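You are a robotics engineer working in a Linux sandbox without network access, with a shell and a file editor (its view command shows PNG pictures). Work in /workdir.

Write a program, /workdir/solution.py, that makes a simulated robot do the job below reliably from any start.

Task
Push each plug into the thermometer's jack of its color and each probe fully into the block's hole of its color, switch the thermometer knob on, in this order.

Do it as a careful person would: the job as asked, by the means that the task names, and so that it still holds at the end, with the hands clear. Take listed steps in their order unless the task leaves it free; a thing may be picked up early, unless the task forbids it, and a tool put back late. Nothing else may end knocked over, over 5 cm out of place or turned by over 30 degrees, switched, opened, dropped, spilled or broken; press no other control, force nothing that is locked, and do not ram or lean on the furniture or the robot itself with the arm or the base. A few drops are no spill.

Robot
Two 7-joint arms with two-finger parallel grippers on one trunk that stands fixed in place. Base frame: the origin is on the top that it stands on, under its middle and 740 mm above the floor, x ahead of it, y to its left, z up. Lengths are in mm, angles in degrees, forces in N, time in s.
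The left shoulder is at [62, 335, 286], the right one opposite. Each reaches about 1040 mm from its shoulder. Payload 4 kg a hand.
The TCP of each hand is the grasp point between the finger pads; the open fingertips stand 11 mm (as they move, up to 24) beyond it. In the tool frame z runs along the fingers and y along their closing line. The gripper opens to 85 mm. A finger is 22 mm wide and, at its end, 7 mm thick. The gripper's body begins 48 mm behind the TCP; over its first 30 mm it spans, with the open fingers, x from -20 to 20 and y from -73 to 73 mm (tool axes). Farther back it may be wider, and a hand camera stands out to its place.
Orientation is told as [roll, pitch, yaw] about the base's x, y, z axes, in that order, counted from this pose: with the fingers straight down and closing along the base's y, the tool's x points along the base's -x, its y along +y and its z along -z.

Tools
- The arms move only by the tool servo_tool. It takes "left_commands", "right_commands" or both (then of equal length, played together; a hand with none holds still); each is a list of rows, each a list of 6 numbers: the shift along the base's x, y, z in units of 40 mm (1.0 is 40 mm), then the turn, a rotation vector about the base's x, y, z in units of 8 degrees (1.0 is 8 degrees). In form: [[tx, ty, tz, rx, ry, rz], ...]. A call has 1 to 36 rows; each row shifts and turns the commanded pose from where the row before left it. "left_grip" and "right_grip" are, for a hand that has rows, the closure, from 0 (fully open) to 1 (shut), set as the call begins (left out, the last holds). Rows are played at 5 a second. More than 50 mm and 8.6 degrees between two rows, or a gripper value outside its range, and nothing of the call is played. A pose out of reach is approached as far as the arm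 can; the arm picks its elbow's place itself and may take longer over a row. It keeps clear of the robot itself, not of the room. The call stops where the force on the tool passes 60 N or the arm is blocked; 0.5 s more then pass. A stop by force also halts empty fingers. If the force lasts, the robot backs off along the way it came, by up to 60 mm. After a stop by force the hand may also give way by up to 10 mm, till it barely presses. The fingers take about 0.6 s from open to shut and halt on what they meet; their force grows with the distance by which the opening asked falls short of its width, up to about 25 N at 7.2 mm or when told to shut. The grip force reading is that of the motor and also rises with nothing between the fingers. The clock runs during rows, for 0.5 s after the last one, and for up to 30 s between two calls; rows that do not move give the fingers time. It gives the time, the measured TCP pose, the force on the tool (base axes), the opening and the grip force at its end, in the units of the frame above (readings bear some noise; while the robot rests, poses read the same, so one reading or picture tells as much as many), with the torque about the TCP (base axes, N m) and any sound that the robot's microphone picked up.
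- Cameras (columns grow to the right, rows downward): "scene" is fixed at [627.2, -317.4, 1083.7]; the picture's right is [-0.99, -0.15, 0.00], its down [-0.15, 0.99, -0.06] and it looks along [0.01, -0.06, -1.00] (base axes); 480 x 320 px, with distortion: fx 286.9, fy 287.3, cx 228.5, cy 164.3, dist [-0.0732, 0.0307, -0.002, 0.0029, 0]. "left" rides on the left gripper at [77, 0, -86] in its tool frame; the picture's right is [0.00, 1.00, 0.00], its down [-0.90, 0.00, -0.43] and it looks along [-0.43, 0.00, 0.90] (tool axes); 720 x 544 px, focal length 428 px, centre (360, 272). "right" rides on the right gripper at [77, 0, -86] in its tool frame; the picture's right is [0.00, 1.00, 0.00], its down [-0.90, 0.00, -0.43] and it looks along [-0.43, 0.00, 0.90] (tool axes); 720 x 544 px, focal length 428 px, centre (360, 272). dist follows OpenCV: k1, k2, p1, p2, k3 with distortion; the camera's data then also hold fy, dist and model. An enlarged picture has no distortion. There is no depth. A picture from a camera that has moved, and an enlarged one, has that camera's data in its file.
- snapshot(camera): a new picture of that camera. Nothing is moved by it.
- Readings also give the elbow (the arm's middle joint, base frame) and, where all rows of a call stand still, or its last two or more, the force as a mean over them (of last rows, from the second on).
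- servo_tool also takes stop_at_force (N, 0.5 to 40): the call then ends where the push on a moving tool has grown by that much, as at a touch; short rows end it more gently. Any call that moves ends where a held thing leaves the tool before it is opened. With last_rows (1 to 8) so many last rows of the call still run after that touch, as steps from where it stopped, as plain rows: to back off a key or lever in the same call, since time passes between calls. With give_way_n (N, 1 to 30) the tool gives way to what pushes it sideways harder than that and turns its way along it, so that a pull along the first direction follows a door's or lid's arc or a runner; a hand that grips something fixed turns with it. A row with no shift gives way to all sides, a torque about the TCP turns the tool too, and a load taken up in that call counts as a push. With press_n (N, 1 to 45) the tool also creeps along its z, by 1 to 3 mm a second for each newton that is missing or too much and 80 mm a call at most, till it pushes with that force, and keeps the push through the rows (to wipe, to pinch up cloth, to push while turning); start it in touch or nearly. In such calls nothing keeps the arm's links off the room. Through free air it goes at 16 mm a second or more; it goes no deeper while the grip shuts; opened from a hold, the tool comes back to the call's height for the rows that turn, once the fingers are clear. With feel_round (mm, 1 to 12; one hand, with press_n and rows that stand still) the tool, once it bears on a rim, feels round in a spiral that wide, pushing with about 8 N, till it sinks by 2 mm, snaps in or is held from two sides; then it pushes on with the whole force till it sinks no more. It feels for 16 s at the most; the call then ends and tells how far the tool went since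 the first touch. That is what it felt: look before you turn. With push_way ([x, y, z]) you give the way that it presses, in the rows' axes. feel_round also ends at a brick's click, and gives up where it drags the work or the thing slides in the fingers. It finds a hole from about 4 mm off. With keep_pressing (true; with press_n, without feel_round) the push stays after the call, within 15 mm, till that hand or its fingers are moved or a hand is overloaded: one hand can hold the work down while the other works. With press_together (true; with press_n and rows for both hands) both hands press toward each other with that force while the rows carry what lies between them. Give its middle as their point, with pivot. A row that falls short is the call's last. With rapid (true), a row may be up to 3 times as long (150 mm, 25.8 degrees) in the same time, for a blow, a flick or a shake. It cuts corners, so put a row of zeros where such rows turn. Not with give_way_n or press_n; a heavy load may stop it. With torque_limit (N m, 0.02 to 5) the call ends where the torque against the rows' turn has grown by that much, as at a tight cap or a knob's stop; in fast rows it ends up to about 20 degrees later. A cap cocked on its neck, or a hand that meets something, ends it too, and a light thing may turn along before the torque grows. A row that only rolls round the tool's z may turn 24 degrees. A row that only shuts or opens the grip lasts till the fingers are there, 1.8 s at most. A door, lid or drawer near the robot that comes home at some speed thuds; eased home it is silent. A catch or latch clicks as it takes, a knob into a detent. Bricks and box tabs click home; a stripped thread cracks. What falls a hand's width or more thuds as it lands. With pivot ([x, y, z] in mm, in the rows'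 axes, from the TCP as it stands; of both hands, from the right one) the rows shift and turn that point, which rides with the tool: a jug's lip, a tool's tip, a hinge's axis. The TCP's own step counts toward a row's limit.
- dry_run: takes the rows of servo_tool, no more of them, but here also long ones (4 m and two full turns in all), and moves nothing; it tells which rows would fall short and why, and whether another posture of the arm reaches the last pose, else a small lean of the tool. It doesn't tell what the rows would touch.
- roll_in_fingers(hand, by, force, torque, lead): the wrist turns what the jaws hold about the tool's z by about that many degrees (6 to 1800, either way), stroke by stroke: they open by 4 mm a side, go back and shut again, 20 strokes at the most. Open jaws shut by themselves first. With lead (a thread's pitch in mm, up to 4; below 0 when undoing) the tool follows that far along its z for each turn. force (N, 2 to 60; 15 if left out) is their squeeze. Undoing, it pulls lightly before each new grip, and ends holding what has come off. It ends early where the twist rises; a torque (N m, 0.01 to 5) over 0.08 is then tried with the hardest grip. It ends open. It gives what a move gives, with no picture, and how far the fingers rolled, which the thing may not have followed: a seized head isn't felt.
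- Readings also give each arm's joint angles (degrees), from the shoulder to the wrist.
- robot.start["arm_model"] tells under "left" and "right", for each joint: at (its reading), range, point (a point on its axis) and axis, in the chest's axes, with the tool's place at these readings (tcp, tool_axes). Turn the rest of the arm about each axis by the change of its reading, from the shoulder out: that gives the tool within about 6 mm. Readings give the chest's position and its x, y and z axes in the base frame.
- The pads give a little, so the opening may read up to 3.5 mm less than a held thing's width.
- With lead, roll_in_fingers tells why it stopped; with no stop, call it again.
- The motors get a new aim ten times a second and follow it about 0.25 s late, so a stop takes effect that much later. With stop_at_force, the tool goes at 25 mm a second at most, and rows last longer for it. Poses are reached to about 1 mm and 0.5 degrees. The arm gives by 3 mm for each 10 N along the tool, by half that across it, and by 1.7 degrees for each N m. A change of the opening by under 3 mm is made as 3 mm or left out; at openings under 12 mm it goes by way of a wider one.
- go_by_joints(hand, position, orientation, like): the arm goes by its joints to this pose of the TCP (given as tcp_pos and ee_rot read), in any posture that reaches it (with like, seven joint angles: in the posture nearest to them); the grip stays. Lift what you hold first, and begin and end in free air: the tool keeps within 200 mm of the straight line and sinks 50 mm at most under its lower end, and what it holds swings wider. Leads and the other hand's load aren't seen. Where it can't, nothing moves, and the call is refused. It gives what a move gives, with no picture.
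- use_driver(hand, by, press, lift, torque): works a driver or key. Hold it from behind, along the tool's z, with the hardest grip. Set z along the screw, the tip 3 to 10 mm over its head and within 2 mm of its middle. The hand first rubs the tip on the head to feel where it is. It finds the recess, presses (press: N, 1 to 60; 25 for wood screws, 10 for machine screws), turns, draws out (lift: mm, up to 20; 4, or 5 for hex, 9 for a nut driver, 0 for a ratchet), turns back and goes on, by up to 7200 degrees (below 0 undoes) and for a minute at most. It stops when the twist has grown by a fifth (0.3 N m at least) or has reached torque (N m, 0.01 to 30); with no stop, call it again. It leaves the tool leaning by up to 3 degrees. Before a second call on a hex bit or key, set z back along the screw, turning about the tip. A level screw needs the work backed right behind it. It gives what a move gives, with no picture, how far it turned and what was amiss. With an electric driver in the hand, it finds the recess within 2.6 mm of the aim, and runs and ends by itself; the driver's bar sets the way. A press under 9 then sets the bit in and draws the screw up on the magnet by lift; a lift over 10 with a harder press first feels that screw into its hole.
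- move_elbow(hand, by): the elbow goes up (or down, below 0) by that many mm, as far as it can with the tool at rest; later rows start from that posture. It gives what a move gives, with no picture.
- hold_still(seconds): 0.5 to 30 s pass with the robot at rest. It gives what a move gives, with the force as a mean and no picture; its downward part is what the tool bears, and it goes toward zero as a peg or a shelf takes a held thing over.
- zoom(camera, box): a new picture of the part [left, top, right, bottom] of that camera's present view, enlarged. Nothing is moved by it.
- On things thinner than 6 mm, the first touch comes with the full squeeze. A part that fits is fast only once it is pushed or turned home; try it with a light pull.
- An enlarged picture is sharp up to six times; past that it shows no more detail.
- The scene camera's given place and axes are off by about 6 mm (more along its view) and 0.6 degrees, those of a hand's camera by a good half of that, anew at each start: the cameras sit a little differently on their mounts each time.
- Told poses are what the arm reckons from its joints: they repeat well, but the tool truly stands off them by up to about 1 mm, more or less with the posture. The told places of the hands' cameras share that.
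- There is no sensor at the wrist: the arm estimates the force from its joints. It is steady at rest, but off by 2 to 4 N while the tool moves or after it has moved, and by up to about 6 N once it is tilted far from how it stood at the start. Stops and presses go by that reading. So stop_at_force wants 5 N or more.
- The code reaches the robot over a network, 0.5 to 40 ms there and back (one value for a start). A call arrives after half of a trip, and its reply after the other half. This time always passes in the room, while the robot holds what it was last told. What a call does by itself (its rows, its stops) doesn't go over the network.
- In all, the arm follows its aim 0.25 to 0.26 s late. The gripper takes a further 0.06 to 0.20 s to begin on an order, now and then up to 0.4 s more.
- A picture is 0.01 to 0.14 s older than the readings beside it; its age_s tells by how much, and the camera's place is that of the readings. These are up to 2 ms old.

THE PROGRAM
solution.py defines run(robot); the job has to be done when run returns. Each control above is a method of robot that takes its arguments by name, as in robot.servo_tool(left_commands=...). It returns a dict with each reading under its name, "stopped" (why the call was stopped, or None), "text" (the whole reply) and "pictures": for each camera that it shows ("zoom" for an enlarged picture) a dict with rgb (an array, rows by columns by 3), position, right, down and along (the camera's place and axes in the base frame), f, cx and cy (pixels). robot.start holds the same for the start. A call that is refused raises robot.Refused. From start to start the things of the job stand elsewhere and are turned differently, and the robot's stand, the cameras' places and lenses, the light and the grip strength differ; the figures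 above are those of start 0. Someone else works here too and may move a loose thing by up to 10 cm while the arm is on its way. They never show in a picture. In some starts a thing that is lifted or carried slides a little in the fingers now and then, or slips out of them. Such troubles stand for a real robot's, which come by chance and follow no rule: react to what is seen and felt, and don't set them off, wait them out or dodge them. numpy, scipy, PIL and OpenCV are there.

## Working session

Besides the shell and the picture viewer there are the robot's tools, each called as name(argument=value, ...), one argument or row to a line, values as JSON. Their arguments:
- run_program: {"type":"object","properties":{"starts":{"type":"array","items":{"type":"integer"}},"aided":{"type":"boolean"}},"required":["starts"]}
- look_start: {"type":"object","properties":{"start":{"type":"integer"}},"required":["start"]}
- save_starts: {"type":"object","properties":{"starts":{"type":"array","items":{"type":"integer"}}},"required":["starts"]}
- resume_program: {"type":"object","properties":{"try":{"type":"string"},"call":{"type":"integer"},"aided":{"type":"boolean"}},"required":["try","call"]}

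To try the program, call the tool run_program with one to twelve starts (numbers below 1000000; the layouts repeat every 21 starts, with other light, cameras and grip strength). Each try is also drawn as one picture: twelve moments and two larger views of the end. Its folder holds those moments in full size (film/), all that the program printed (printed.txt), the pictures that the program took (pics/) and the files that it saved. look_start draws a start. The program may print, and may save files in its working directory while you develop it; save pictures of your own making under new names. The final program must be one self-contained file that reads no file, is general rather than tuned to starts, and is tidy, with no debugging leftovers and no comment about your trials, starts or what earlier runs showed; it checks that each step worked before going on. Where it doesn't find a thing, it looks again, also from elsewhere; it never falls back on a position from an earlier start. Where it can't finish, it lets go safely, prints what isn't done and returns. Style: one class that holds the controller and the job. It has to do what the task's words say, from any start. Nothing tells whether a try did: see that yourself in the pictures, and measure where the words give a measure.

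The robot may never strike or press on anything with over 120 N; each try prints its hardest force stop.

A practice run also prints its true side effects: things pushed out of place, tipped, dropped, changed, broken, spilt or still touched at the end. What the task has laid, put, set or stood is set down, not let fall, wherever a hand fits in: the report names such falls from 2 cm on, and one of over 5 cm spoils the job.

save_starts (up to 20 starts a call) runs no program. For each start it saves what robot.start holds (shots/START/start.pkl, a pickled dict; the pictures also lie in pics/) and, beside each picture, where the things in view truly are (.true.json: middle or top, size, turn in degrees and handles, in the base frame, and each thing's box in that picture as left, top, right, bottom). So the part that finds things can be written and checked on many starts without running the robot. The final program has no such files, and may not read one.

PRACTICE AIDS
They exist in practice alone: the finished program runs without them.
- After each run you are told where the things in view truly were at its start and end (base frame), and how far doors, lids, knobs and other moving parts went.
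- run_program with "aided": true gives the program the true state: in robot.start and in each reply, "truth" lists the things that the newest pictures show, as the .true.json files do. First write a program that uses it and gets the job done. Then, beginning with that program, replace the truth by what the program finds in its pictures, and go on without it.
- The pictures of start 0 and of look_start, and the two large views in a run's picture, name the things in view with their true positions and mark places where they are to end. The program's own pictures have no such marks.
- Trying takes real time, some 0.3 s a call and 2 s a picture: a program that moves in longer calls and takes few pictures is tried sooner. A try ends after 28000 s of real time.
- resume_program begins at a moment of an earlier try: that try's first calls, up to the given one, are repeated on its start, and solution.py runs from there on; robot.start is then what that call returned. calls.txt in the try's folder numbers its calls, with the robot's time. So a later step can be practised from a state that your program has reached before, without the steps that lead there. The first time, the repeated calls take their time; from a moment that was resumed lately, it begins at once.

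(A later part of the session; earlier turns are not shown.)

```bash
cd /workdir; cat src/a_head.py src/a2_init.py src/b_geom.py; cat src/d_move.py
```

```text
"""Plugs five leads into a thermometer, stands their probes in a block and switches it on.

The right arm does the work and finds everything with its hand camera. A plug or probe (a
"part") is gripped from above with the hand leaning toward its cord, so that it can be stood
upright with the hand clear of the work. A part that lies out of reach for that grip is first
fetched and laid down in front of the thermometer. Lengths are in mm and angles in degrees.
"""
from collections import Counter
from contextlib import suppress
from itertools import product
from types import SimpleNamespace as Record

import cv2
import numpy as np
from scipy.optimize import least_squares
from scipy.spatial.transform import Rotation

UP = np.array([0.0, 0.0, 1.0])


class ThermometerJob:
    # Each colour's hue, its tolerance and its vividness, in log-chroma.
    COLOURS = {"red": (8, 26, 0.62), "yellow": (265, 32, 0.42), "green": (200, 36, 0.50),
               "blue": (132, 28, 0.40), "purple": (70, 32, 0.50)}
    # Blurred against wood, these colours pass through grey and lose so many pixels at an edge.
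    THINNING = {"blue": 0.7}
    # The parts: radius and half length of the body, length of the pin or needle, the depth down to
    # which that is loose in its socket, and the height of the rear end over the rack when the
    # part is home, as seen and as felt.
    PARTS = {"plug": Record(radius=6.0, half=14.0, pin=14.0, loose=3.0, height=28.5, felt=27.3),
             "probe": Record(radius=7.0, half=20.0, pin=70.0, loose=22.0, height=39.2, felt=39.2)}
    # Length of the cone in which a needle ends.
    POINT = 5.0
    # Thermometer and block: height, and reach in front of and behind the row of sockets.
    RACKS = {"plug": Record(top=34.0, front=84.0, back=20.0),
             "probe": Record(top=80.0, front=30.0, back=30.0)}
    RACK_HALF, SOCKET_STEP, DISC_RADIUS = 115.0, 42.0, 14.0
    KNOB_PLACE, KNOB_TOP = (78.0, -52.0), 53.0
    TABLE_DEPTH = 425.0
    # How far apart a lead's ends may be with its cord slack, and how high the parts are carried.
    SLACK_REACH, CARRY_HEIGHT = 255.0, {"plug": 110.0, "probe": 190.0}
    # How far a row lowers a tip that feels its way; a probe tilts in the pads if it lands hard.
    FEELING_STEP = {"plug": 3.0, "probe": 1.2}
    # The hand camera, the middle of the pads and the fingertips' lower corner, in the tool frame.
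    CAMERA, PADS, CORNER = np.array([[77.0, 0.0, -86.0], [0.0, 0.0, 14.0], [-11.0, 0.0, 24.0]])
    # The tool's axes where its orientation reads zero.
    DOWNWARD = np.diag([-1.0, 1.0, -1.0])
    # A part that sticks in its socket is rocked through these tilts: away from the hand, and sideways.
    ROCKING = ((1.5, 0), (4, 0), (7, 0), (2, 2.5), (2, -2.5), (-2, 0), (-5, 0), (1.5, 0))

    class Setback(Exception):
        """A step did not work out and has to be tried afresh."""

    def __init__(self, robot):
        self.robot = robot
        model = robot.start["arm_model"]["right"]
        joints = np.array(model["point"] + [model["tcp"]]) + robot.start["chest position"]
        self.shoulder = np.array([*joints[0, :2], joints[1, 2]])
        self.upper, self.fore, self.hand = np.linalg.norm(np.diff(joints[1::2], axis=0), axis=1)
        self.links = list(zip(joints, np.array(model["axis"]), model["at"]))
        self.mount, self.offsets = np.zeros(6), np.zeros(7)
        self.table, self.span, self.overview = None, None, []
        self.held, self.held_width, self.upward = None, 0.0, None
        self.unloaded, self.snapped = np.zeros(3), False
        self.racks, self.loose, self.sources, self.missed = {}, {}, {}, []
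        # A part counts as seated once it stands in its socket, and as home once felt to be fully in.
        self.seated, self.home, self.from_right = set(), set(), set()
        self.slants, self.pulls, self.switched_on = {}, Counter(), False
        self.troubles = self.Setback, robot.Refused, ValueError
        self.read(robot.start)

    # ------------------------------------------------------------------ geometry

    @staticmethod
    def unit(vector):
        return vector / np.linalg.norm(vector, axis=-1, keepdims=True)

    @staticmethod
    def heading(angle):
        angle = np.radians(angle)
        return np.stack([np.cos(angle), np.sin(angle), np.zeros_like(angle)], -1)

    @staticmethod
    def bearing(vector):
        return float(np.degrees(np.arctan2(vector[1], vector[0])))

    @staticmethod
    def wrap(angle):
        return (angle + 180) % 360 - 180

    @staticmethod
    def turn(axis, angle):
        return Rotation.from_rotvec(np.radians(angle) * np.asarray(axis, float)).as_matrix()

    @staticmethod
    def angle_between(a, b):
        return float(np.degrees(np.arctan2(np.linalg.norm(np.cross(a, b)), a @ b)))

    @staticmethod
    def leaning(axis, side, lean):
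        """Tool axes for a hand on `side` of a rod, leaning toward `axis`, its camera's side."""
        cos, sin = np.cos(np.radians(lean)), np.sin(np.radians(lean))
        x, z = axis * cos - side * sin, -side * cos - axis * sin
        return np.stack([x, np.cross(z, x), z], 1)

    def joint_axes(self, angles):
        """A point on each of the arm's joint axes, and their directions, at these joint angles."""
        turned, shift, points, ways = np.eye(3), np.zeros(3), [], []
        for (point, axis, zero), angle in zip(self.links, angles):
            points.append(turned @ point + shift)
            ways.append(turned @ axis)
            step = self.turn(ways[-1], angle - zero)
            turned, shift = step @ turned, step @ (shift - points[-1]) + points[-1]
        return np.array(points), np.array(ways)

    @staticmethod
    def corrected(pose, hinges, offsets):
        """Where a told pose on the hand truly is, if the joints read off by small angles."""
        spins = np.radians(offsets)[:, None] * hinges[1]
        return (pose[0] + np.cross(spins, pose[0] - hinges[0]).sum(0),
                Rotation.from_rotvec(spins.sum(0)).as_matrix() @ pose[1])

    def on_rack(self, rack, along, behind=0.0):
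        """A point of a rack's top, measured from the middle of its row of sockets."""
        return rack.centre + along * self.heading(rack.yaw) + behind * self.heading(rack.yaw + 90)

    def socket(self, rack, colour):
        return self.on_rack(rack, (rack.order.index(colour) - 2) * self.SOCKET_STEP)

    # ------------------------------------------------------------------ reach and clearance

    def posture(self, pose, spare=0.0):
        """Joint angles for a pose with the forearm unrolled; None near a limit or singularity."""
        tcp, axes = pose
        line = tcp - self.hand * axes[:, 2] - self.shoulder
        reach = np.linalg.norm(line)
        if not 300 < reach < self.upper + self.fore - 9 - spare:
            return None
        at_shoulder, at_wrist = (np.degrees(np.arccos((a * a + reach ** 2 - b * b) / (2 * a * reach)))
                                 for a, b in ((self.upper, self.fore), (self.fore, self.upper)))
        bend = self.angle_between(line, axes[:, 2]) - at_wrist
        if not -40 < bend < 112 - spare / 2:
            return None
        hinge = self.unit(np.cross(line, axes[:, 2]))
        arm = self.turn(hinge, -at_shoulder) @ line / reach
        roll = np.degrees(np.arctan2(axes[:, 0] @ hinge, -axes[:, 1] @ hinge))
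        if abs(roll) > 160 - spare or arm[2] < -0.2:
            return None
        swing = self.bearing(arm)
        twist = np.degrees(np.arctan2(hinge @ np.cross(self.heading(swing + 90), arm),
                                      hinge @ self.heading(swing + 90)))
        return np.array([swing, self.angle_between(arm, UP), twist, at_shoulder + at_wrist, 0, bend, roll])

    def strain(self, pose):
        """A cost for poses close to the shoulder, or with the wrist straight or rolled far."""
        joints = self.posture(pose)
        return 1.5 * max(0, joints[3] - 108) + 0.5 * max(0, 10 - joints[5]) + max(0, -100 - joints[6])

    def hand_balls(self, opening):
        """Balls (x, y, z, radius in the tool frame) that cover the fingers, and the rest."""
        tip, half = self.finger_reach(opening), opening / 2
        fingers = [(x, side * (half + 3.5), tip - z, 4.5)
                   for x, side, z in product((-7, 0, 7), (-1, 1), (4, 12, 20, 28))]
        body = [(0, side * y, z, radius) for side in (-1, 1) for y, z, radius in (
            (half + 9, tip - 32, 12), (half + 17, tip - 54, 14), (half / 2 + 38, -55, 15),
            (52, -74, 17), (24, -68, 21), (0, -68, 21))]
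        body += [(x, y, z, 6) for x, y, z in product((75, 93), (-9, 9), (-106, -84))]
        body += [(58, y, -148, 26) for y in (-26, 0, 26)]
        body += [(-42, y, z, 15) for y, z in product((-10, 10), (-97, -120))]
        body += [(0, 0, -z, 46) for z in range(125, 330, 40)]
        return np.array(fingers, float), np.array(body, float)

    def rod_distance(self, points, part, tail=10.0):
        """How far points are from the surface of a part and of a straight `tail` of its cord."""
        size = self.PARTS[part.kind]
        offset = points - part.centre
        along = offset @ part.axis
        return np.min([np.linalg.norm(offset - np.clip(along, low, high)[:, None] * part.axis, axis=1) - radius
                       for low, high, radius in ((3 - size.half, size.half, size.radius),
                                                 (-size.half - size.pin, size.half + tail, 2.2))], 0)

    def clearance(self, pose, balls, table=True):
        """The least gap between balls on the tool and the table, wall, racks and seated parts."""
        points = pose[0] + balls[:, :3] @ pose[1].T
        gaps = [points[:, 2] if table else np.full(len(points), np.inf)]
        if self.table:
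            inward = (points - self.table.front) @ self.table.inward
            gaps.append(self.TABLE_DEPTH - inward)
            # Nothing is known of the room beside the table, so the arm does not stretch out there.
            gaps.append(np.maximum(inward + 110, 850 - np.linalg.norm((points - self.shoulder)[:, :2], axis=1)))
        boxes = [(self.on_rack(rack, 0, (rack.back - rack.front) / 2), rack.yaw, self.RACK_HALF,
                  (rack.back + rack.front) / 2, rack.top) for rack in self.racks.values()]
        if "plug" in self.racks:
            meter = self.racks["plug"]
            boxes.append((self.on_rack(meter, *self.KNOB_PLACE), meter.yaw, 8, 15, self.KNOB_TOP))
        for centre, yaw, length, width, top in boxes:
            local = np.abs((points - centre) @ self.turn(UP, yaw)) - (length, width, 0)
            local[:, 2] = points[:, 2] - top
            gaps.append(np.linalg.norm(np.maximum(local, 0), axis=1) + np.minimum(local.max(1), 0))
        gaps += [self.rod_distance(points, self.seated_part(*name)) for name in self.seated]
        return float((np.min(gaps, 0) - balls[:, 3]).min())

    @staticmethod
    def between(start, end, about, step, turn=7.5):
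        """Poses from after `start` up to `end` that carry the tool's point `about` straight."""
        first, last = (tcp + axes @ about for tcp, axes in (start, end))
        spin = Rotation.from_matrix(end[1] @ start[1].T).as_rotvec(degrees=True)
        length = np.linalg.norm(last - first) + np.radians(np.linalg.norm(spin)) * np.linalg.norm(about)
        count = int(max(1, np.ceil(length / step), np.ceil(np.linalg.norm(spin) / turn)))
        shares = np.arange(1, count + 1) / count
        turned = Rotation.from_rotvec(np.outer(shares, spin), degrees=True).as_matrix() @ start[1]
        return [(first + share * (last - first) - axes @ about, axes) for share, axes in zip(shares, turned)]

    def drawn_in(self, poses, about, centre, limit):
        """The poses, shifted level so that the tool's point `about` strays no farther from
        `centre` than `limit`, or than it is in the first or last of them."""
        offsets = [tcp + axes @ about - centre for tcp, axes in poses]
        limit = max(limit, np.linalg.norm(offsets[0]), np.linalg.norm(offsets[-1]))
        excess = [np.linalg.norm(offset[:2]) - np.sqrt(max(limit ** 2 - offset[2] ** 2, 0)) for offset in offsets]
        return [(tcp - max(over, 0) * self.unit(offset * (1, 1, 0)), axes)
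                for (tcp, axes), offset, over in zip(poses, offsets, excess)]

    def raised(self, pose, level, draw, ease):
        """A pose lifted to `level`, drawn toward the shoulder and eased toward an unbent wrist."""
        tcp, axes = pose
        lift, outward = max(level - tcp[2], 0), self.unit((tcp - self.shoulder) * (1, 1, 0))
        easy = self.unit(outward / 2 - UP)
        tilt = self.turn(self.unit(np.cross(axes[:, 2], easy)),
                         ease * min(lift / 80, 1) * self.angle_between(axes[:, 2], easy))
        return tcp + lift * UP - outward * min(draw, lift / 2), tilt @ axes

    def route(self, goal, height):
        """Poses that lead to the goal at `height` or as much above it as needed; None if none."""
        start, balls = (self.tcp, self.axes), np.vstack(self.hand_balls(self.opening))
        if self.held:
            size = self.PARTS[self.held.kind]
            rod = self.held.centre + np.outer(np.linspace(2 - size.half - size.pin, size.half, 9), self.held.axis)
            balls = np.vstack([balls, np.c_[rod, np.full(9, 3.0)]])
        margin = min(8.0, self.clearance(start, balls) - 1.5, self.clearance(goal, balls) - 1.5)
        middle = (start[0] + goal[0]) / 2
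        outward = self.unit((middle - self.shoulder) * (1, 1, 0))
        upright = (self.shoulder * (1, 1, 0) + outward * min(540, (middle - self.shoulder) @ outward)
                   + middle[2] * UP, self.leaning(outward, UP, 0))
        for ease, via, rise, draw in product((0, 0.4, 0.8), ([], [upright]), (0, 30, 70, 120, 180), (0, 60)):
            level = max(height, min(start[0][2], goal[0][2])) + rise
            stops = [start] + [self.raised(pose, level, draw, ease) for pose in [start] + via + [goal]] + [goal]
            poses = [start] + [pose for a, b in zip(stops, stops[1:]) if a[0] is not b[0]
                               for pose in self.between(a, b, np.zeros(3), 22 if self.held else 36)]
            poses = self.drawn_in(poses, -self.hand * UP, self.shoulder, self.upper + self.fore - 25)
            if self.held and (self.held.colour, "plug") in self.seated:
                poses = self.drawn_in(poses, self.held.centre + 30 * self.held.axis,
                                      self.socket(self.racks["plug"], self.held.colour) + 40 * UP, self.SLACK_REACH)
            poses = [pose for a, b in zip(poses, poses[1:]) for pose in self.between(a, b, np.zeros(3), 45, 8)]
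            joints = [self.posture(pose) for pose in poses]
            wound = np.sum(self.wrap(np.diff([self.bearing(axes[:, 1]) for _, axes in poses])))
            if (all(q is not None for q in joints[6:] + joints[-1:]) and not (self.held and abs(wound) > 240)
                    and np.all(np.abs(np.diff([q[6] for q in joints if q is not None])) < 60)
                    and all(self.clearance(pose, balls) >= margin for pose in poses)):
                return poses
        return None

    # ------------------------------------------------------------------ motion

    def read(self, reply):
        self.opening, self.joints = reply["right_grip_width"], reply["right_joint angles"]
        self.force, self.hinges = np.array(reply["right_force"], float), self.joint_axes(self.joints)
        axes = Rotation.from_euler("xyz", reply["right_ee_rot"], degrees=True).as_matrix() @ self.DOWNWARD
        self.tcp, self.axes = self.corrected((np.array(reply["right_tcp_pos"]), axes), self.hinges, self.offsets)
        return reply

    def play(self, poses, rest=0, **options):
        """Leads the tool through poses, then rests for some rows. Returns the last reply."""
        rows, (tcp, axes) = [], (self.tcp, self.axes)
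        for pose in poses:
            spin = Rotation.from_matrix(pose[1] @ axes.T).as_rotvec(degrees=True)
            rows.append([*((pose[0] - tcp) / 40).tolist(), *(spin / 8).tolist()])
            tcp, axes = pose
        rows += [[0.0] * 6] * rest
        for first in range(0, len(rows), 36):
            reply = self.read(self.robot.servo_tool(right_commands=rows[first:first + 36], **options))
            self.snapped |= "snap" in reply["text"]
            if reply["stopped"]:
                break
        return reply

    def move(self, pose, step=20.0, about=(0.0, 0.0, 0.0), **options):
        return self.play(self.between((self.tcp, self.axes), pose, np.array(about), step), **options)

    def shift(self, offset, step=20.0, **options):
        return self.move((self.tcp + offset, self.axes), step, **options)

    def settle(self, pose, about):
        """Moves to a pose and trims what the arm misses sideways at the tool's point `about`."""
        self.move(pose, about=about, rest=1)
        for _ in range(2):
            miss = (pose[0] + pose[1] @ about - self.tcp - self.axes @ about) * (1, 1, 0)
            if np.linalg.norm(miss) < 0.8:
                break
            self.shift(miss, rest=1)

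    def open_to(self, width):
        return self.play([], rest=3, right_grip=float(np.clip(1 - width / 85, 0, 1)))

    def load(self):
        """How hard the hand bears down, against the reading before it last felt its way down."""
        return self.force[2] - self.unloaded[2]

    def press(self, force, poses=(), rest=6, **options):
        self.play(poses, rest, press_n=float(np.clip(force + self.unloaded[2], 1, 45)), push_way=[0, 0, -1], **options)

    def ease_off(self):
        """Takes back a press, which otherwise outlasts its call."""
        self.press(3)

    def lower(self, depth, early, step=3.0):
        """Lowers the hand till it touches something. True if it did.

        The force reading can jump as the arm sets off, so a touch in the first `early` mm
        only counts when it comes again.
        """
        top, self.unloaded = self.tcp[2], self.force
        for _ in range(3):
            touched = self.shift((top - depth - self.tcp[2]) * UP, step, stop_at_force=6)["stopped"]
            if not touched or top - self.tcp[2] > early:
                break
        return bool(touched)

    def travel(self, goal, height=0.0):
        """Goes to a pose by a clear route."""
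        for _ in range(5):
            poses = self.route(goal, height)
            if poses:
                stopped = self.play(poses, rest=1)["stopped"] or ""
                if not stopped and 2 < np.linalg.norm(self.tcp - goal[0]) < 12:
                    self.move(goal, rest=1)
                self.check_hold()
                if np.linalg.norm(self.tcp - goal[0]) < 5 and np.trace(self.axes.T @ goal[1]) > 2.997:
                    return
                # A tug of the cord reads as if the part had left the fingers.
                if "left the tool" in stopped:
                    continue
            elif self.held:
                break
            self.unwind(self.tcp * (1, 1, 0) + max(self.tcp[2], 190) * UP, self.axes)
        raise self.Setback("the hand does not get where it is sent")

    def unwind(self, tcp, axes):
        """Lifts the hand and takes it to a pose, or near it, with the arm in its usual posture."""
        self.shift(max(0, 190 - self.tcp[2]) * UP)
        if abs(self.joints[2]) > 45:
            with suppress(self.robot.Refused):
                self.read(self.robot.move_elbow(hand="right", by=300))
        angles = Rotation.from_matrix(axes @ self.DOWNWARD).as_euler("xyz", degrees=True)
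        for draw in (0, 60, 120):
            place = tcp + draw * self.unit((self.shoulder - tcp) * (1, 1, 0))
            joints = self.posture((place, axes))
            if joints is None:
                continue
            for like in (joints.tolist(), self.joints):
                with suppress(self.robot.Refused):
                    self.read(self.robot.go_by_joints(hand="right", position=place.tolist(),
                                                      orientation=angles.tolist(), like=like))
                    return

    def go_home(self):
        """Takes the empty hand high over the table's edge, and the arm into its usual posture."""
        outward = self.unit((self.racks["plug"].centre - self.shoulder) * (1, 1, 0))
        home = self.shoulder + 560 * outward + 40 * UP, self.leaning(UP, -outward, 48)
        with suppress(self.Setback):
            self.travel(home, self.safe_height())
        if np.abs(self.posture(home) - self.joints).max() > 45:
            self.unwind(*home)

    def check_hold(self):
        if self.held and self.opening < 0.6 * self.held_width:
            raise self.Setback("it slipped from the fingers")

    # ------------------------------------------------------------------ looking about

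    def look(self):
        return self.view_of(self.robot.snapshot(camera="right")["pictures"]["right"])

    def look_closely(self, view, point):
        """An enlarged picture of a point of the tool frame, which an ordinary view helps to aim."""
        x, y = self.project(view, view.tool[0] + view.tool[1] @ point).round().astype(int).tolist()
        y = min(y, view.shade.shape[0] - 45)
        return self.view_of(self.robot.zoom(camera="right", box=[x - 60, y - 45, x + 60, y + 45])["pictures"]["zoom"])

    def safe_height(self):
        """How high the empty hand travels to pass over the cords of what is seated."""
        return max([120.0] + [self.RACKS[kind].top + 150 for _, kind in self.seated])

    def look_at(self, target, distance, tilt=12.0, swing=0.0):
        """Takes a picture of a place from about that distance, tilt and swing round it."""
        _, lift, swivel, _, roll, bend, _ = self.joints
        if self.racks and (lift < -10 or abs(swivel) > 60 or abs(roll) > 90 or bend < 0):
            self.go_home()
        home = self.table.yaw - 90 if self.table else self.bearing(self.shoulder - target)
        balls = np.vstack(self.hand_balls(self.opening))
        choices = product((0, 40, 90, 160), (0, -12, 12, 24), (0, -25, 25, -50, 50, -75))
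        for farther, steeper, aside in sorted(choices, key=lambda c: c[0] / 3 + abs(c[1]) + abs(c[2]) / 3):
            side, slant = self.heading(home + swing + aside), np.radians(tilt + steeper)
            axes = self.leaning(UP, side, 74.5 - tilt - steeper)
            camera = target + (distance + farther) * (UP * np.cos(slant) + side * np.sin(slant))
            pose = camera - axes @ self.CAMERA, axes
            if (self.posture(pose, 10) is not None and self.clearance(pose, balls) > 30
                    and self.route(pose, self.safe_height())):
                self.travel(pose, self.safe_height())
                return self.look()
        raise self.Setback("no place to look from")

    def update_racks(self, view):
        """Measures anew the racks that the view shows, and returns their kinds."""
        seen = set()
        for kind, rack in self.racks.items():
            for half in (10, 130):
                found = self.find_rack(view, kind, rack.centre, half, rack)
                found = found and self.refine_rack(view, found)
                if found:
                    self.racks[kind] = found
                    seen.add(kind)
                    break
        return seen

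    def survey(self):
        """Finds the thermometer, the block and the table, and calibrates the hand camera."""
        for direction in (5, -20, 30, 5):
            target = (self.shoulder + 520 * self.heading(direction)) * (1, 1, 0)
            view = self.look_at(target, 520, 10 if direction else 25)
            racks = {kind: self.find_rack(view, kind, target, 320) for kind in self.RACKS}
            table = all(racks.values()) and self.find_table(view, racks["plug"])
            if table:
                break
        else:
            raise self.Setback("the thermometer and the block are not to be seen")
        self.racks, self.table = racks, table
        middle = sum(rack.centre for rack in racks.values()) / 2
        views = [view] + [self.look_at(middle, *stance)
                          for stance in ((300, 15, 0), (300, 8, 45), (280, 25, -60), (240, 42, 0))]
        self.update_racks(views[1])
        mount, offsets, error = self.calibrate(views)
        if error > 0.6:
            raise self.Setback("the pictures of the sockets do not agree")
        self.mount, self.offsets = mount, offsets
        for view in views:
            view.origin, view.axes = self.mounted(view, mount, offsets)
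        self.play([], rest=1)
        self.update_racks(views[1])
        self.table = self.find_table(views[0], self.racks["plug"]) or self.table

    def note_parts(self, view, colours):
        """Remembers where the view shows loose parts, and returns the names of those."""
        found = {}
        for colour in colours:
            for part in reversed(self.find_parts(view, colour)):
                found[colour, part.kind] = part
        self.loose.update(found)
        return set(found)

    def table_point(self, along, inward):
        """A point of the table, measured along it from the thermometer and in from its edge."""
        middle = (self.racks["plug"].centre - self.table.front) @ self.table.along
        return self.table.front + (middle + along) * self.table.along + inward * self.table.inward

    def sweep(self, wanted, looks=1):
        """Looks over the table, part by part, till all the wanted parts have been seen."""
        self.loose, self.overview = {}, []
        for along, inward, distance, tilt, swing in ((-90, 190, 460, 8, 0), (230, 180, 430, 15, -30),
                                                     (0, 230, 380, 0, 0), (-200, 200, 380, 15, 40),
                                                     (380, 220, 400, 20, -45), (0, 80, 380, 25, 0)):
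            view = self.look_at(self.table_point(along, inward), distance, tilt, swing)
            self.update_racks(view)
            self.note_parts(view, self.COLOURS)
            self.overview.append(view)
            if set(wanted) <= set(self.loose) and len(self.overview) >= looks:
                break
```

```bash
cd /workdir; cat src/c_see.py
```

```text
    # ------------------------------------------------------------------ pictures

    def view_of(self, picture):
        """A picture with its camera, a soft mask for each colour and the fingers' shadow."""
        rgb = cv2.GaussianBlur(picture["rgb"].astype(np.float32), (0, 0), 0.7) + 6
        red, blue = np.log(rgb[..., 0] / rgb[..., 1]), np.log(rgb[..., 2] / rgb[..., 1])
        wood = np.clip((0.35 * red - 0.6 * blue) / 0.4825, 0, 1)
        vivid = np.hypot(red - 0.35 * wood, blue + 0.6 * wood)
        hue = np.degrees(np.arctan2(blue + 0.3, red - 0.2))
        masks = {name: np.clip((vivid / level - 0.3) / 0.7, 0, 1)
                 * (np.abs(self.wrap(hue - middle)) < width)
                 for name, (middle, width, level) in self.COLOURS.items()}
        rows, columns = np.indices(red.shape) + 0.5
        rays = self.unit(np.dstack([columns - picture["cx"], rows - picture["cy"],
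                                    np.full(red.shape, picture["f"])]))
        told = np.stack([picture[name] for name in ("right", "down", "along")], 1)
        view = Record(rgb=np.sqrt(rgb), shade=np.log(rgb.mean(2)), masks=masks, rays=rays,
                      f=picture["f"], middle=np.array([picture["cx"], picture["cy"]]) - 0.5,
                      told=(np.array(picture["position"]), told), hinges=self.hinges,
                      tool=(self.tcp, self.axes))
        view.origin, view.axes = self.mounted(view, self.mount, self.offsets)
        in_tool = rays @ (self.axes.T @ view.axes).T
        origin = (view.origin - self.tcp) @ self.axes
        hidden = np.zeros(red.shape, bool)
        for face in (12.0, 4.0, -4.0, -12.0):
            reach = (face - origin[0]) / np.minimum(in_tool[..., 0], -1e-3)
            y, z = (origin[k] + reach * in_tool[..., k] for k in (1, 2))
            beside, behind = np.abs(y) - self.opening / 2, self.finger_reach(self.opening) - z
            hidden |= (behind > -1) & (beside > -0.7) & ((beside < 17) | (behind > 32 + face))
        view.open = (~hidden).astype(np.float32)
        return view

    @staticmethod
    def finger_reach(opening):
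        """How far the fingertips stand beyond the TCP."""
        return float(np.interp(opening, [12, 34, 60, 85], [24, 23.3, 19, 11]))

    def mounted(self, view, mount, offsets):
        """The camera's place and axes, corrected for the joints and for how it sits on its mount."""
        origin, axes = self.corrected(view.told, view.hinges, offsets)
        return origin + axes @ mount[:3], axes @ Rotation.from_rotvec(mount[3:], degrees=True).as_matrix()

    @staticmethod
    def project(view, points):
        local = (points - view.origin) @ view.axes
        return view.f * local[..., :2] / np.maximum(local[..., 2:], 1.0) + view.middle

    def sample(self, view, image, points):
        """The image's values at a two-dimensional array of points in the room."""
        pixels = np.clip(self.project(view, points), -9, 9999).astype(np.float32)
        return cv2.remap(image, pixels[..., 0], pixels[..., 1], cv2.INTER_LINEAR)

    def plane_grid(self, centre, half, step=1.0, yaw=0.0):
        """A level square of points; columns run along `yaw` and rows to its left."""
        span = np.arange(-half, half + step / 2, step)
        return (centre + span[None, :, None] * self.heading(yaw)
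                + span[:, None, None] * self.heading(yaw + 90))

    @staticmethod
    def on_level(origin, rays, height):
        return origin + rays * ((height - origin[2]) / np.minimum(rays[..., 2:], -1e-3))

    # ------------------------------------------------------------------ thermometer and block

    def find_rack(self, view, kind, near, half, known=None):
        """Finds a row of five coloured discs at the height of this rack, or returns None."""
        size, step = self.RACKS[kind], 2.0
        grid = self.plane_grid(np.array([near[0], near[1], size.top]), half + 100, step)
        radius = np.hypot(*np.mgrid[-10:11, -10:11]) * step
        inside, ring = (radius > 5) & (radius < 13), (radius > 15.5) & (radius < 20)
        kernel = (inside / inside.sum() - ring / ring.sum()).astype(np.float32)
        discs = {name: cv2.filter2D(self.sample(view, mask * view.open, grid), -1, kernel)
                 for name, mask in view.masks.items()}
        slots = [discs[name] for name in known.order] if known else [np.max(list(discs.values()), 0)] * 5
        facing = self.bearing(near - self.shoulder) - 90
        best, count = (0.0,), len(grid) - 100
        for yaw in known.yaw + np.arange(-30, 31, 1.5) if known else facing + np.arange(-90, 90, 1.5):
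            shifts = np.round(50 + np.outer(np.arange(-2, 3), self.heading(yaw)[:2])
                              * self.SOCKET_STEP / step).astype(int)
            total = sum(disc[y:y + count, x:x + count] for disc, (x, y) in zip(slots, shifts))
            y, x = np.unravel_index(total.argmax(), total.shape)
            if total[y, x] > best[0]:
                best = total[y, x], yaw, grid[y + 50, x + 50], shifts + (x, y)
        if best[0] < (1.9 if known else 3.5):
            return None
        order = known.order if known else [max(discs, key=lambda name: discs[name][y, x])
                                           for x, y in best[3]]
        if len(set(order)) < 5:
            return None
        return Record(kind=kind, centre=best[2], yaw=float(best[1]), order=order, **vars(size))

    def disc_middles(self, view, rack):
        """Rays (camera axes) to the middles of the discs whose rims show, and their places."""
        spokes = self.heading(np.arange(0, 360, 7.5))
        radii = self.DISC_RADIUS + np.arange(-4.875, 4, 0.25)
        rays, places = [], []
        for slot, colour in enumerate(rack.order):
            centre = self.socket(rack, colour)
            clear = view.open - sum(mask for name, mask in view.masks.items() if name != colour)
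            for _ in range(3):
                points = centre + spokes[:, None] * radii[None, :, None]
                profile = self.sample(view, view.masks[colour], points)
                level = profile[:, :4].mean(1)
                good = ((level > 0.6) & (profile[:, -4:].mean(1) < 0.15)
                        & (self.sample(view, clear, points).min(1) > 0.6))
                if good.sum() < 12:
                    break
                edge = 0.25 * np.minimum(profile[good] / level[good, None], 1).sum(1) - 4.5
                fit = least_squares(lambda x: np.append(spokes[good, :2] @ x[:2] + x[2] - edge, x[2] / 2),
                                    np.zeros(3), loss="cauchy", f_scale=0.3)
                centre = centre + [*fit.x[:2], 0]
            if good.sum() >= 24 and np.sum(np.abs(fit.fun) < 0.5) >= 22:
                rays.append((centre - view.origin) @ view.axes)
                places.append((slot - 2) * self.SOCKET_STEP)
        return np.reshape(rays, (-1, 3)), np.array(places)

    def disc_errors(self, origin, axes, discs, top, pose):
        points = self.on_level(origin, discs[0] @ axes.T, top)
        return (points[:, :2] - pose[:2] - np.outer(discs[1], self.heading(pose[2])[:2])).ravel()

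    def refine_rack(self, view, rack):
        """The rack fitted to the rims of its discs, or None where too few of them show."""
        discs = self.disc_middles(view, rack)
        if len(discs[1]) < 2:
            return None
        fit = least_squares(lambda pose: self.disc_errors(view.origin, view.axes, discs, rack.top, pose),
                            [*rack.centre[:2], rack.yaw], loss="soft_l1", f_scale=0.4)
        misses = np.sort(np.linalg.norm(fit.fun.reshape(-1, 2), axis=1))
        if misses[-2 if len(misses) > 3 else -1] > 0.7 + 0.008 * np.ptp(discs[1]):
            return None
        return Record(**{**vars(rack), "centre": np.array([*fit.x[:2], rack.top]), "yaw": fit.x[2]})

    def calibrate(self, views):
        """Fits the camera's mount and the joints' offsets to views of the racks from several sides.
        Returns both, and how far the discs then are from agreeing."""
        found = [(view, self.find_rack(view, kind, rack.centre, 20, rack))
                 for view in views for kind, rack in self.racks.items()]
        sightings = [(view, rack, self.disc_middles(view, rack)) for view, rack in found if rack]
        spread = np.repeat([3.0, 0.25, 0.08], [3, 3, 7])

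        def errors(x):
            poses = dict(zip(self.racks, x[13:].reshape(2, 3)))
            return np.concatenate([0.3 * x[:13] / spread] + [
                self.disc_errors(*self.mounted(view, x[:6], x[6:13]), discs, rack.top, poses[rack.kind])
                for view, rack, discs in sightings])

        fit = least_squares(errors, np.concatenate(
            [self.mount, self.offsets] + [[*rack.centre[:2], rack.yaw] for rack in self.racks.values()]), loss="soft_l1")
        return fit.x[:6], fit.x[6:13], float(np.sqrt(np.mean(fit.fun[13:] ** 2)))

    def find_table(self, view, rack):
        """The table's front edge: the longest step from dark to bright before the thermometer."""
        best = (0.0,)
        for yaw in rack.yaw + np.arange(-25, 25.1, 0.5):
            grid = self.plane_grid(rack.centre * (1, 1, 0), 330, 3.0, yaw)[:72]
            seen = self.sample(view, view.open, grid) > 0.99
            strip = self.sample(view, view.shade, grid)
            steps = (np.clip(strip[2:] - strip[:-2], -0.5, 0.5) * (seen[2:] & seen[:-2])).sum(1)
            if steps.max() > best[0]:
                best = steps.max(), yaw, grid[steps.argmax() + 1, 110]
        if best[0] < 12:
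            return None
        return Record(yaw=best[1], front=best[2], along=self.heading(best[1]),
                      inward=self.heading(best[1] + 90))

    # ------------------------------------------------------------------ plugs and probes

    def outside(self, origin, rays, part, pin=False):
        """How far each ray passes outside a part's coloured outline, or that of its pin."""
        size = self.PARTS[part.kind]
        offset, cos = origin - part.centre, rays @ part.axis
        sin = np.sqrt(np.maximum(1 - cos ** 2, 1e-6))
        across = np.abs(rays @ np.cross(part.axis, offset)) / sin
        along = (offset @ part.axis - cos * (rays @ offset)) / sin
        end, wide = size.half, 0.65 * size.radius
        pieces = [(self.POINT - end - size.pin, -end, 2.0), (1.2 - end - size.pin, -end, 0.5)] if pin else [
            (-end, end, size.radius), (end, end + 3, wide), (end + 3, end + 6, wide / 2 + 1.2),
            (end + 6, end + 10, 2.5), (end + 10, end + 14, 1.6)]
        return np.min([np.maximum(across - radius,
                                  np.abs(along - (low + high) / 2 * sin) - (high - low) / 2 * sin
                                  - np.abs(cos) * np.sqrt(np.maximum(radius ** 2 - across ** 2, 0)))
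                       for low, high, radius in pieces], 0)

    def patch(self, view, part, margin):
        """The pixels round a part that nothing hides: their rays and colour values."""
        distance = np.linalg.norm(part.centre - view.origin)
        x, y = self.project(view, part.centre).astype(int)
        half, stride = int((40 + margin) * 1.5 * view.f / distance), max(1, int(0.6 * view.f / distance))
        window = np.s_[max(y - half, 0):max(y + half, 0):stride, max(x - half, 0):max(x + half, 0):stride]
        rays = view.rays[window].reshape(-1, 3) @ view.axes.T
        others = sum(mask[window] for name, mask in view.masks.items() if name != part.colour)
        keep = ((view.open[window] - others).ravel() > 0.6) & (self.outside(view.origin, rays, part) < margin)
        for rack in self.racks.values():
            keep &= np.linalg.norm(self.on_level(view.origin, rays, rack.top) - self.socket(rack, part.colour),
                                   axis=1) > self.DISC_RADIUS + 1
        return Record(origin=view.origin, rays=rays[keep], pixel=distance / view.f, stride=stride,
                      values=view.masks[part.colour][window].ravel()[keep])

    def fit_outline(self, views, shape, spread):
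        """Fits shape(x), a part, to its colour in the views; x stays within about `spread` of 0.

        The part comes back with its misfit (0 is perfect), the share of it that was in view and
        the share of it in which its colour was missing.
        """
        x = np.zeros(len(spread))
        for blur in (1.5, 0.0):
            patches = [self.patch(view, shape(x), 3 + 3 * blur) for view in views]

            def cover(patch, part):
                gap = self.outside(patch.origin, patch.rays, part) + self.THINNING.get(part.colour, 0) * patch.pixel
                return 0.5 - 0.5 * np.tanh(gap / (2 * max(blur, 0.55 * patch.pixel)))

            def errors(x):
                part = shape(x)
                return np.concatenate([(cover(p, part) - p.values) * p.pixel * p.stride for p in patches]
                                      + [0.5 * x / spread])

            x = least_squares(errors, x, max_nfev=20, xtol=1e-3, ftol=1e-4, method="lm").x
        part = shape(x)
        patches = [self.patch(view, part, 5) for view in views]
        models = [cover(patch, part) for patch in patches]
        part.misfit = max(float(np.sum((model - patch.values) ** 2) + 1) / (model.sum() + 1)
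                          for model, patch in zip(models, patches))
        part.missing = max(float(model @ (1 - patch.values) + 1) / (model.sum() + 1)
                           for model, patch in zip(models, patches))
        half = self.PARTS[part.kind].half
        line = part.centre + np.linspace(-half - 3, half + 14, 12)[None, :, None] * part.axis
        part.seen = min(float(self.sample(view, view.open, line).mean()) for view in views)
        return part

    def fit_lying(self, views, part, free):
        """Refines a part's pose; its height and slope are `free` only with two views or more."""
        yaw, slope = self.bearing(part.axis), np.degrees(np.arcsin(part.axis[2]))

        def shape(x):
            rise = np.radians(slope + x[4])
            return Record(colour=part.colour, kind=part.kind, centre=part.centre + x[:3],
                          axis=self.heading(yaw + x[3]) * np.cos(rise) + UP * np.sin(rise))

        spread = np.array([20, 20, 10, 40, 20] if free else [20, 20, 0.05, 40, 0.1])
        return self.fit_outline(views, shape, spread)

    def fit_anyhow(self, views, part):
        """A part fitted to several views: lying as given, or else raised and sloping."""
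        flat, guesses = self.fit_lying(views, part, False), [part]
        if flat.misfit > 0.3:
            ray = (views[0].origin - part.centre) / (views[0].origin - part.centre)[2]
            guesses += [Record(colour=part.colour, kind=part.kind, centre=part.centre + rise * ray,
                               axis=self.unit(self.heading(self.bearing(part.axis)) + slope * UP))
                        for rise, slope in product((-15, 0, 15, 30, 50, 70, 90), (-0.6, 0, 0.6))]
        size = self.PARTS[part.kind]
        raised = [fit for fit in (self.fit_lying(views, guess, True) for guess in guesses)
                  if fit.centre[2] > size.radius + size.half * abs(fit.axis[2]) - 2 and fit.misfit < flat.misfit - 0.04]
        return min([flat] + raised, key=lambda fit: fit.misfit)

    def within(self, rack, points, margin=0.0):
        """Whether points lie over a rack."""
        offset = points - rack.centre
        behind = offset @ self.heading(rack.yaw + 90)
        return ((np.abs(offset @ self.heading(rack.yaw)) < self.RACK_HALF + margin)
                & (behind > -rack.front - margin) & (behind < rack.back + margin))

    def seated_part(self, colour, kind):
        centre = self.socket(self.racks[kind], colour) + self.PARTS[kind].half * UP
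        return Record(colour=colour, kind=kind, centre=centre, axis=UP)

    def find_parts(self, view, colour, limit=0.25):
        """The plugs and probes of a colour that lie loose in the view and fit within a limit,
        best fit first."""
        rays = view.rays @ view.axes.T
        mask = (view.masks[colour] * view.open > 0.45) & (rays[..., 2] < -0.25)
        for kind, rack in self.racks.items():
            on_top = self.on_level(view.origin, rays[mask], rack.top)
            loose = np.linalg.norm(on_top - self.socket(rack, colour), axis=1) > self.DISC_RADIUS + 2
            if (colour, kind) in self.seated:
                loose &= self.outside(view.origin, rays[mask], self.seated_part(colour, kind)) > 2.5
            mask[mask] = loose
        mask = cv2.morphologyEx(mask.astype(np.uint8), cv2.MORPH_CLOSE, np.ones((3, 3), np.uint8))
        pixel = (view.origin[2] - 6) / np.maximum(-rays[..., 2], 0.25) / view.f
        width = cv2.distanceTransform(mask, cv2.DIST_L2, 5) * pixel
        count, labels = cv2.connectedComponents((width > 3.9).astype(np.uint8))
        found = []
        for label in range(1, count):
            blob = rays[labels == label]
            floor = 0.0
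            for rack in self.racks.values():
                if self.within(rack, self.on_level(view.origin, blob.mean(0), rack.top + 6)):
                    floor = rack.top
            points = self.on_level(view.origin, blob, floor + 6.5)
            centre = points.mean(0)
            inward = (centre - self.table.front) @ self.table.inward
            if (len(points) < 8 or width[labels == label].max() > 11
                    or not -15 < inward < self.TABLE_DEPTH + 15 or np.ptp(points, axis=0).max() > 80):
                continue
            axis = np.linalg.eigh(np.cov(points.T))[1][:, 2]
            guesses = [Record(colour=colour, kind=kind, axis=self.heading(self.bearing(axis) + flip),
                              centre=np.array([*centre[:2], floor + size.radius]))
                       for (kind, size), flip in product(self.PARTS.items(), (0, 180))
                       if (colour, kind) not in self.seated]
            fits = [self.fit_lying([view], guess, False) for guess in guesses]
            found += sorted((fit for fit in fits if fit.seen > 0.95), key=lambda fit: fit.misfit)[:1]
        return sorted((part for part in found if part.misfit < limit), key=lambda part: part.misfit)

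    def fit_held(self, first, second, hole):
        """The held part, in the room, fitted to two views with different things behind it.

        Its body is the colour that both views share, and what changes between them lies behind
        it. Its rear face is brighter than its side. A needle shows against the disc round `hole`.
        """
        part, axes = self.in_room(self.held, second.tool), second.tool[1]
        size, origin = self.PARTS[part.kind], second.origin
        ways = np.stack([part.axis, axes[:, 1], np.cross(part.axis, axes[:, 1])])
        scale = np.linalg.norm(part.centre - origin) / second.f
        body = np.minimum(1.5 * np.minimum(first.masks[part.colour], second.masks[part.colour]), 1)
        change = np.linalg.norm(2 * np.log(first.rgb / second.rgb), axis=2)
        # Between the pads the body mirrors the fingers, so colour that is missing counts little
        # unless something behind it shows there. The cord does not count at all.
        behind = 0.2 + 0.8 * np.clip((change - 0.5) / 0.4, 0, 1)
        thick = cv2.morphologyEx(body, cv2.MORPH_OPEN, cv2.getStructuringElement(cv2.MORPH_ELLIPSE, (21, 21)))
        thick[int(self.project(second, part.centre + size.half * part.axis)[1]):] = 1
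        window = np.s_[190:450:2, 310:410]
        free = ((second.open > 0) & (body < thick + 0.3))[window]
        rays, body, behind = second.rays[window][free] @ second.axes.T, body[window][free], behind[window][free]
        disc = self.plane_grid(hole, 12.5, 0.5)
        radius = np.linalg.norm(disc - hole, axis=2)
        others = sum(mask for name, mask in second.masks.items() if name != part.colour)
        shown = ((radius > 3.8) & (radius < 12.5) & (self.sample(second, second.open - others, disc) > 0.7)
                 & (part.kind == "probe"))
        disc_rays = self.unit(disc - origin)[shown]
        bare = 1 - self.sample(second, second.masks[part.colour], disc)[shown]
        arc = np.radians(np.arange(-50, 51, 10))[:, None]
        shades = {soft: cv2.GaussianBlur(first.shade + second.shade, (0, 0), 1.5 * soft) / 2 for soft in (1.5, 0.5)}

        def shape(x):
            axis = self.unit(self.turn(axes[:, 1], x[3]) @ part.axis + np.radians(x[4]) * axes[:, 1])
            return Record(colour=part.colour, kind=part.kind, axis=axis,
                          centre=part.centre + x[:3] @ ways + size.half / 2 * (part.axis - axis))

        def errors(x, soft, keep):
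            trial = shape(x)
            miss = 0.5 - 0.5 * np.tanh(self.outside(origin, rays[keep], trial) / soft) - body[keep]
            miss *= np.where(miss > 0, behind[keep], 1.0)
            needle = 0.5 - 0.5 * np.tanh(self.outside(origin, disc_rays, trial, True) / soft) - bare
            spokes = np.cos(arc) * np.cross(axes[:, 1], trial.axis) + np.sin(arc) * axes[:, 1]
            rim = trial.centre + (size.half - 0.7) * trial.axis + np.stack(
                [(size.radius + step) * spokes for step in (-0.5 - soft / 2, 0.5 + soft / 2)])
            face, side = self.sample(second, shades[soft], rim)
            return np.concatenate([1.4 * scale * miss, 0.5 * needle, 2 * np.exp(2 * np.minimum(side - face, 0)),
                                   np.arcsinh(x / (2.5, 2.0, 1.0, 5.0, 0.7))])

        fits = []
        for slide, pitch in product((0, -8, 8), (0, -6, 6, -15, 15, -28, 28)):
            x = np.array([slide, 0, 0, pitch, 0], float)
            for soft, margin in ((1.5, 9), (0.5, 3)):
                keep = self.outside(origin, rays, shape(x)) < margin
                x = least_squares(lambda y: errors(x + y - 1, soft, keep), np.ones(5), method="lm", diff_step=0.1,
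                                  max_nfev=70, xtol=1e-3, ftol=1e-3).x + x - 1
            fits.append((np.sum(errors(x, 0.5, np.s_[:]) ** 2), *x))
        misfit, *x = min(fits)
        return Record(**vars(shape(np.array(x))), misfit=misfit)

    def find_hole(self, view, colour, near, reach):
        """The middle of a socket's dark hole in its bright rim, or None where it does not show."""
        step = 0.2
        grid = self.plane_grid(near, reach + 6, step)
        radius = np.hypot(*np.mgrid[-30:31, -30:31]) * step

        def mean(image, zone):
            return cv2.filter2D(self.sample(view, image, grid), -1, (zone / zone.sum()).astype(np.float32))[30:-30, 30:-30]

        contrast = mean(view.shade, (radius > 2.3) & (radius < 2.9)) - mean(view.shade, radius < 1.8)
        disc = mean(view.masks[colour], radius > 4) * mean(1 - view.masks[colour], radius < 2.8)
        y, x = np.unravel_index((contrast + disc).argmax(), disc.shape)
        return grid[y + 30, x + 30] if contrast[y, x] > 0.3 and disc[y, x] > 0.3 else None

    def find_point(self, view, part):
        """How far a needle's point, seen against its disc, is off its expected place; None if unseen."""
        sight = self.unit(self.tip(part) - view.origin)
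        onward = self.unit(sight * (sight @ part.axis) - part.axis)
        ways = np.stack([onward, np.cross(sight, onward)])
        arc = np.radians(np.arange(-90, 91, 10))
        spokes = np.c_[np.cos(arc), np.sin(arc)] @ ways
        steps = np.mgrid[-8:8.1:0.2, -2.4:2.5:0.2].reshape(2, -1).T @ ways
        centres = (self.tip(part) + self.POINT * part.axis + steps)[:, None]
        scores = np.mean([(self.sample(view, view.masks[part.colour], centres + (2 + gap) * spokes)
                           - self.sample(view, view.masks[part.colour], centres + (2 - gap) * spokes)).mean(1)
                          for gap in (0.3, 0.7)], 0)
        step = steps[scores.argmax()]
        return step - sight * step[2] / sight[2] if scores.max() > 0.5 else None

    def standing_out(self, view, colour, kind):
        """About how far a part stands out of its socket, by its rear end; None if it is not there."""
        size = self.PARTS[kind]
        steps = np.mgrid[-1.4:1.5:0.7, -1.4:1.5:0.7, -2:size.pin + 1:0.5].reshape(3, -1).T
        end = self.socket(self.racks[kind], colour) + (size.height - 0.7) * UP
        across = self.unit(np.cross(UP, view.origin - end))
        arc = np.radians(np.r_[-145:146:10])
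        spokes = np.outer(np.cos(arc), np.cross(across, UP)) + np.outer(np.sin(arc), across)
        inner = np.vstack([end + (size.radius - 0.9) * spokes] + [
            end + rise * UP + side * width * across for side in (-1, 1) for rise, width in ((7, 2.2), (9, 1.8))])
        outer = inner + 1.6 * np.vstack([spokes, -across, -across, across, across])
        inner, outer = inner + steps[:, None], outer + steps[:, None]
        edge = np.linalg.norm(self.sample(view, view.rgb, inner) - self.sample(view, view.rgb, outer), axis=2)
        inside, around = (self.sample(view, view.masks[colour], points) for points in (inner, outer))
        scores = (inside * (np.minimum(edge / 5, 1) + 1 - around)).mean(1) / 2 - 0.003 * np.sum(steps[:, :2] ** 2, 1)
        return float(steps[scores.argmax(), 2]) if scores.max() > 0.28 else None

    def arch_side(self, view):
        """To which side the held part's cord arches: 1 for the picture's right, -1 for its left."""
        part = self.in_room(self.held, view.tool)
        x, y = self.project(view, part.centre + (self.PARTS[part.kind].half + 8) * part.axis).astype(int)
        mask = (view.masks[part.colour] * view.open > 0.5).astype(np.uint8)
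        near = cv2.morphologyEx(mask, cv2.MORPH_OPEN, np.ones((5, 5), np.uint8))[:y + 50]
        return 1 if near[:, x + 25:].sum() > near[:, :x - 25].sum() else -1

    def cord_near(self, view, colour, hole, radius):
        """The colour of another lead's cord that shows within a radius of a hole; None if none."""
        grid = self.plane_grid(hole + 1.5 * UP, radius + 0.5, 0.5)
        near = grid[np.linalg.norm(grid - hole, axis=2) < radius][None]
        count, other = max((np.sum(self.sample(view, mask * view.open, near) > 0.7), name)
                           for name, mask in view.masks.items() if name != colour)
        return other if count > 30 else None
```

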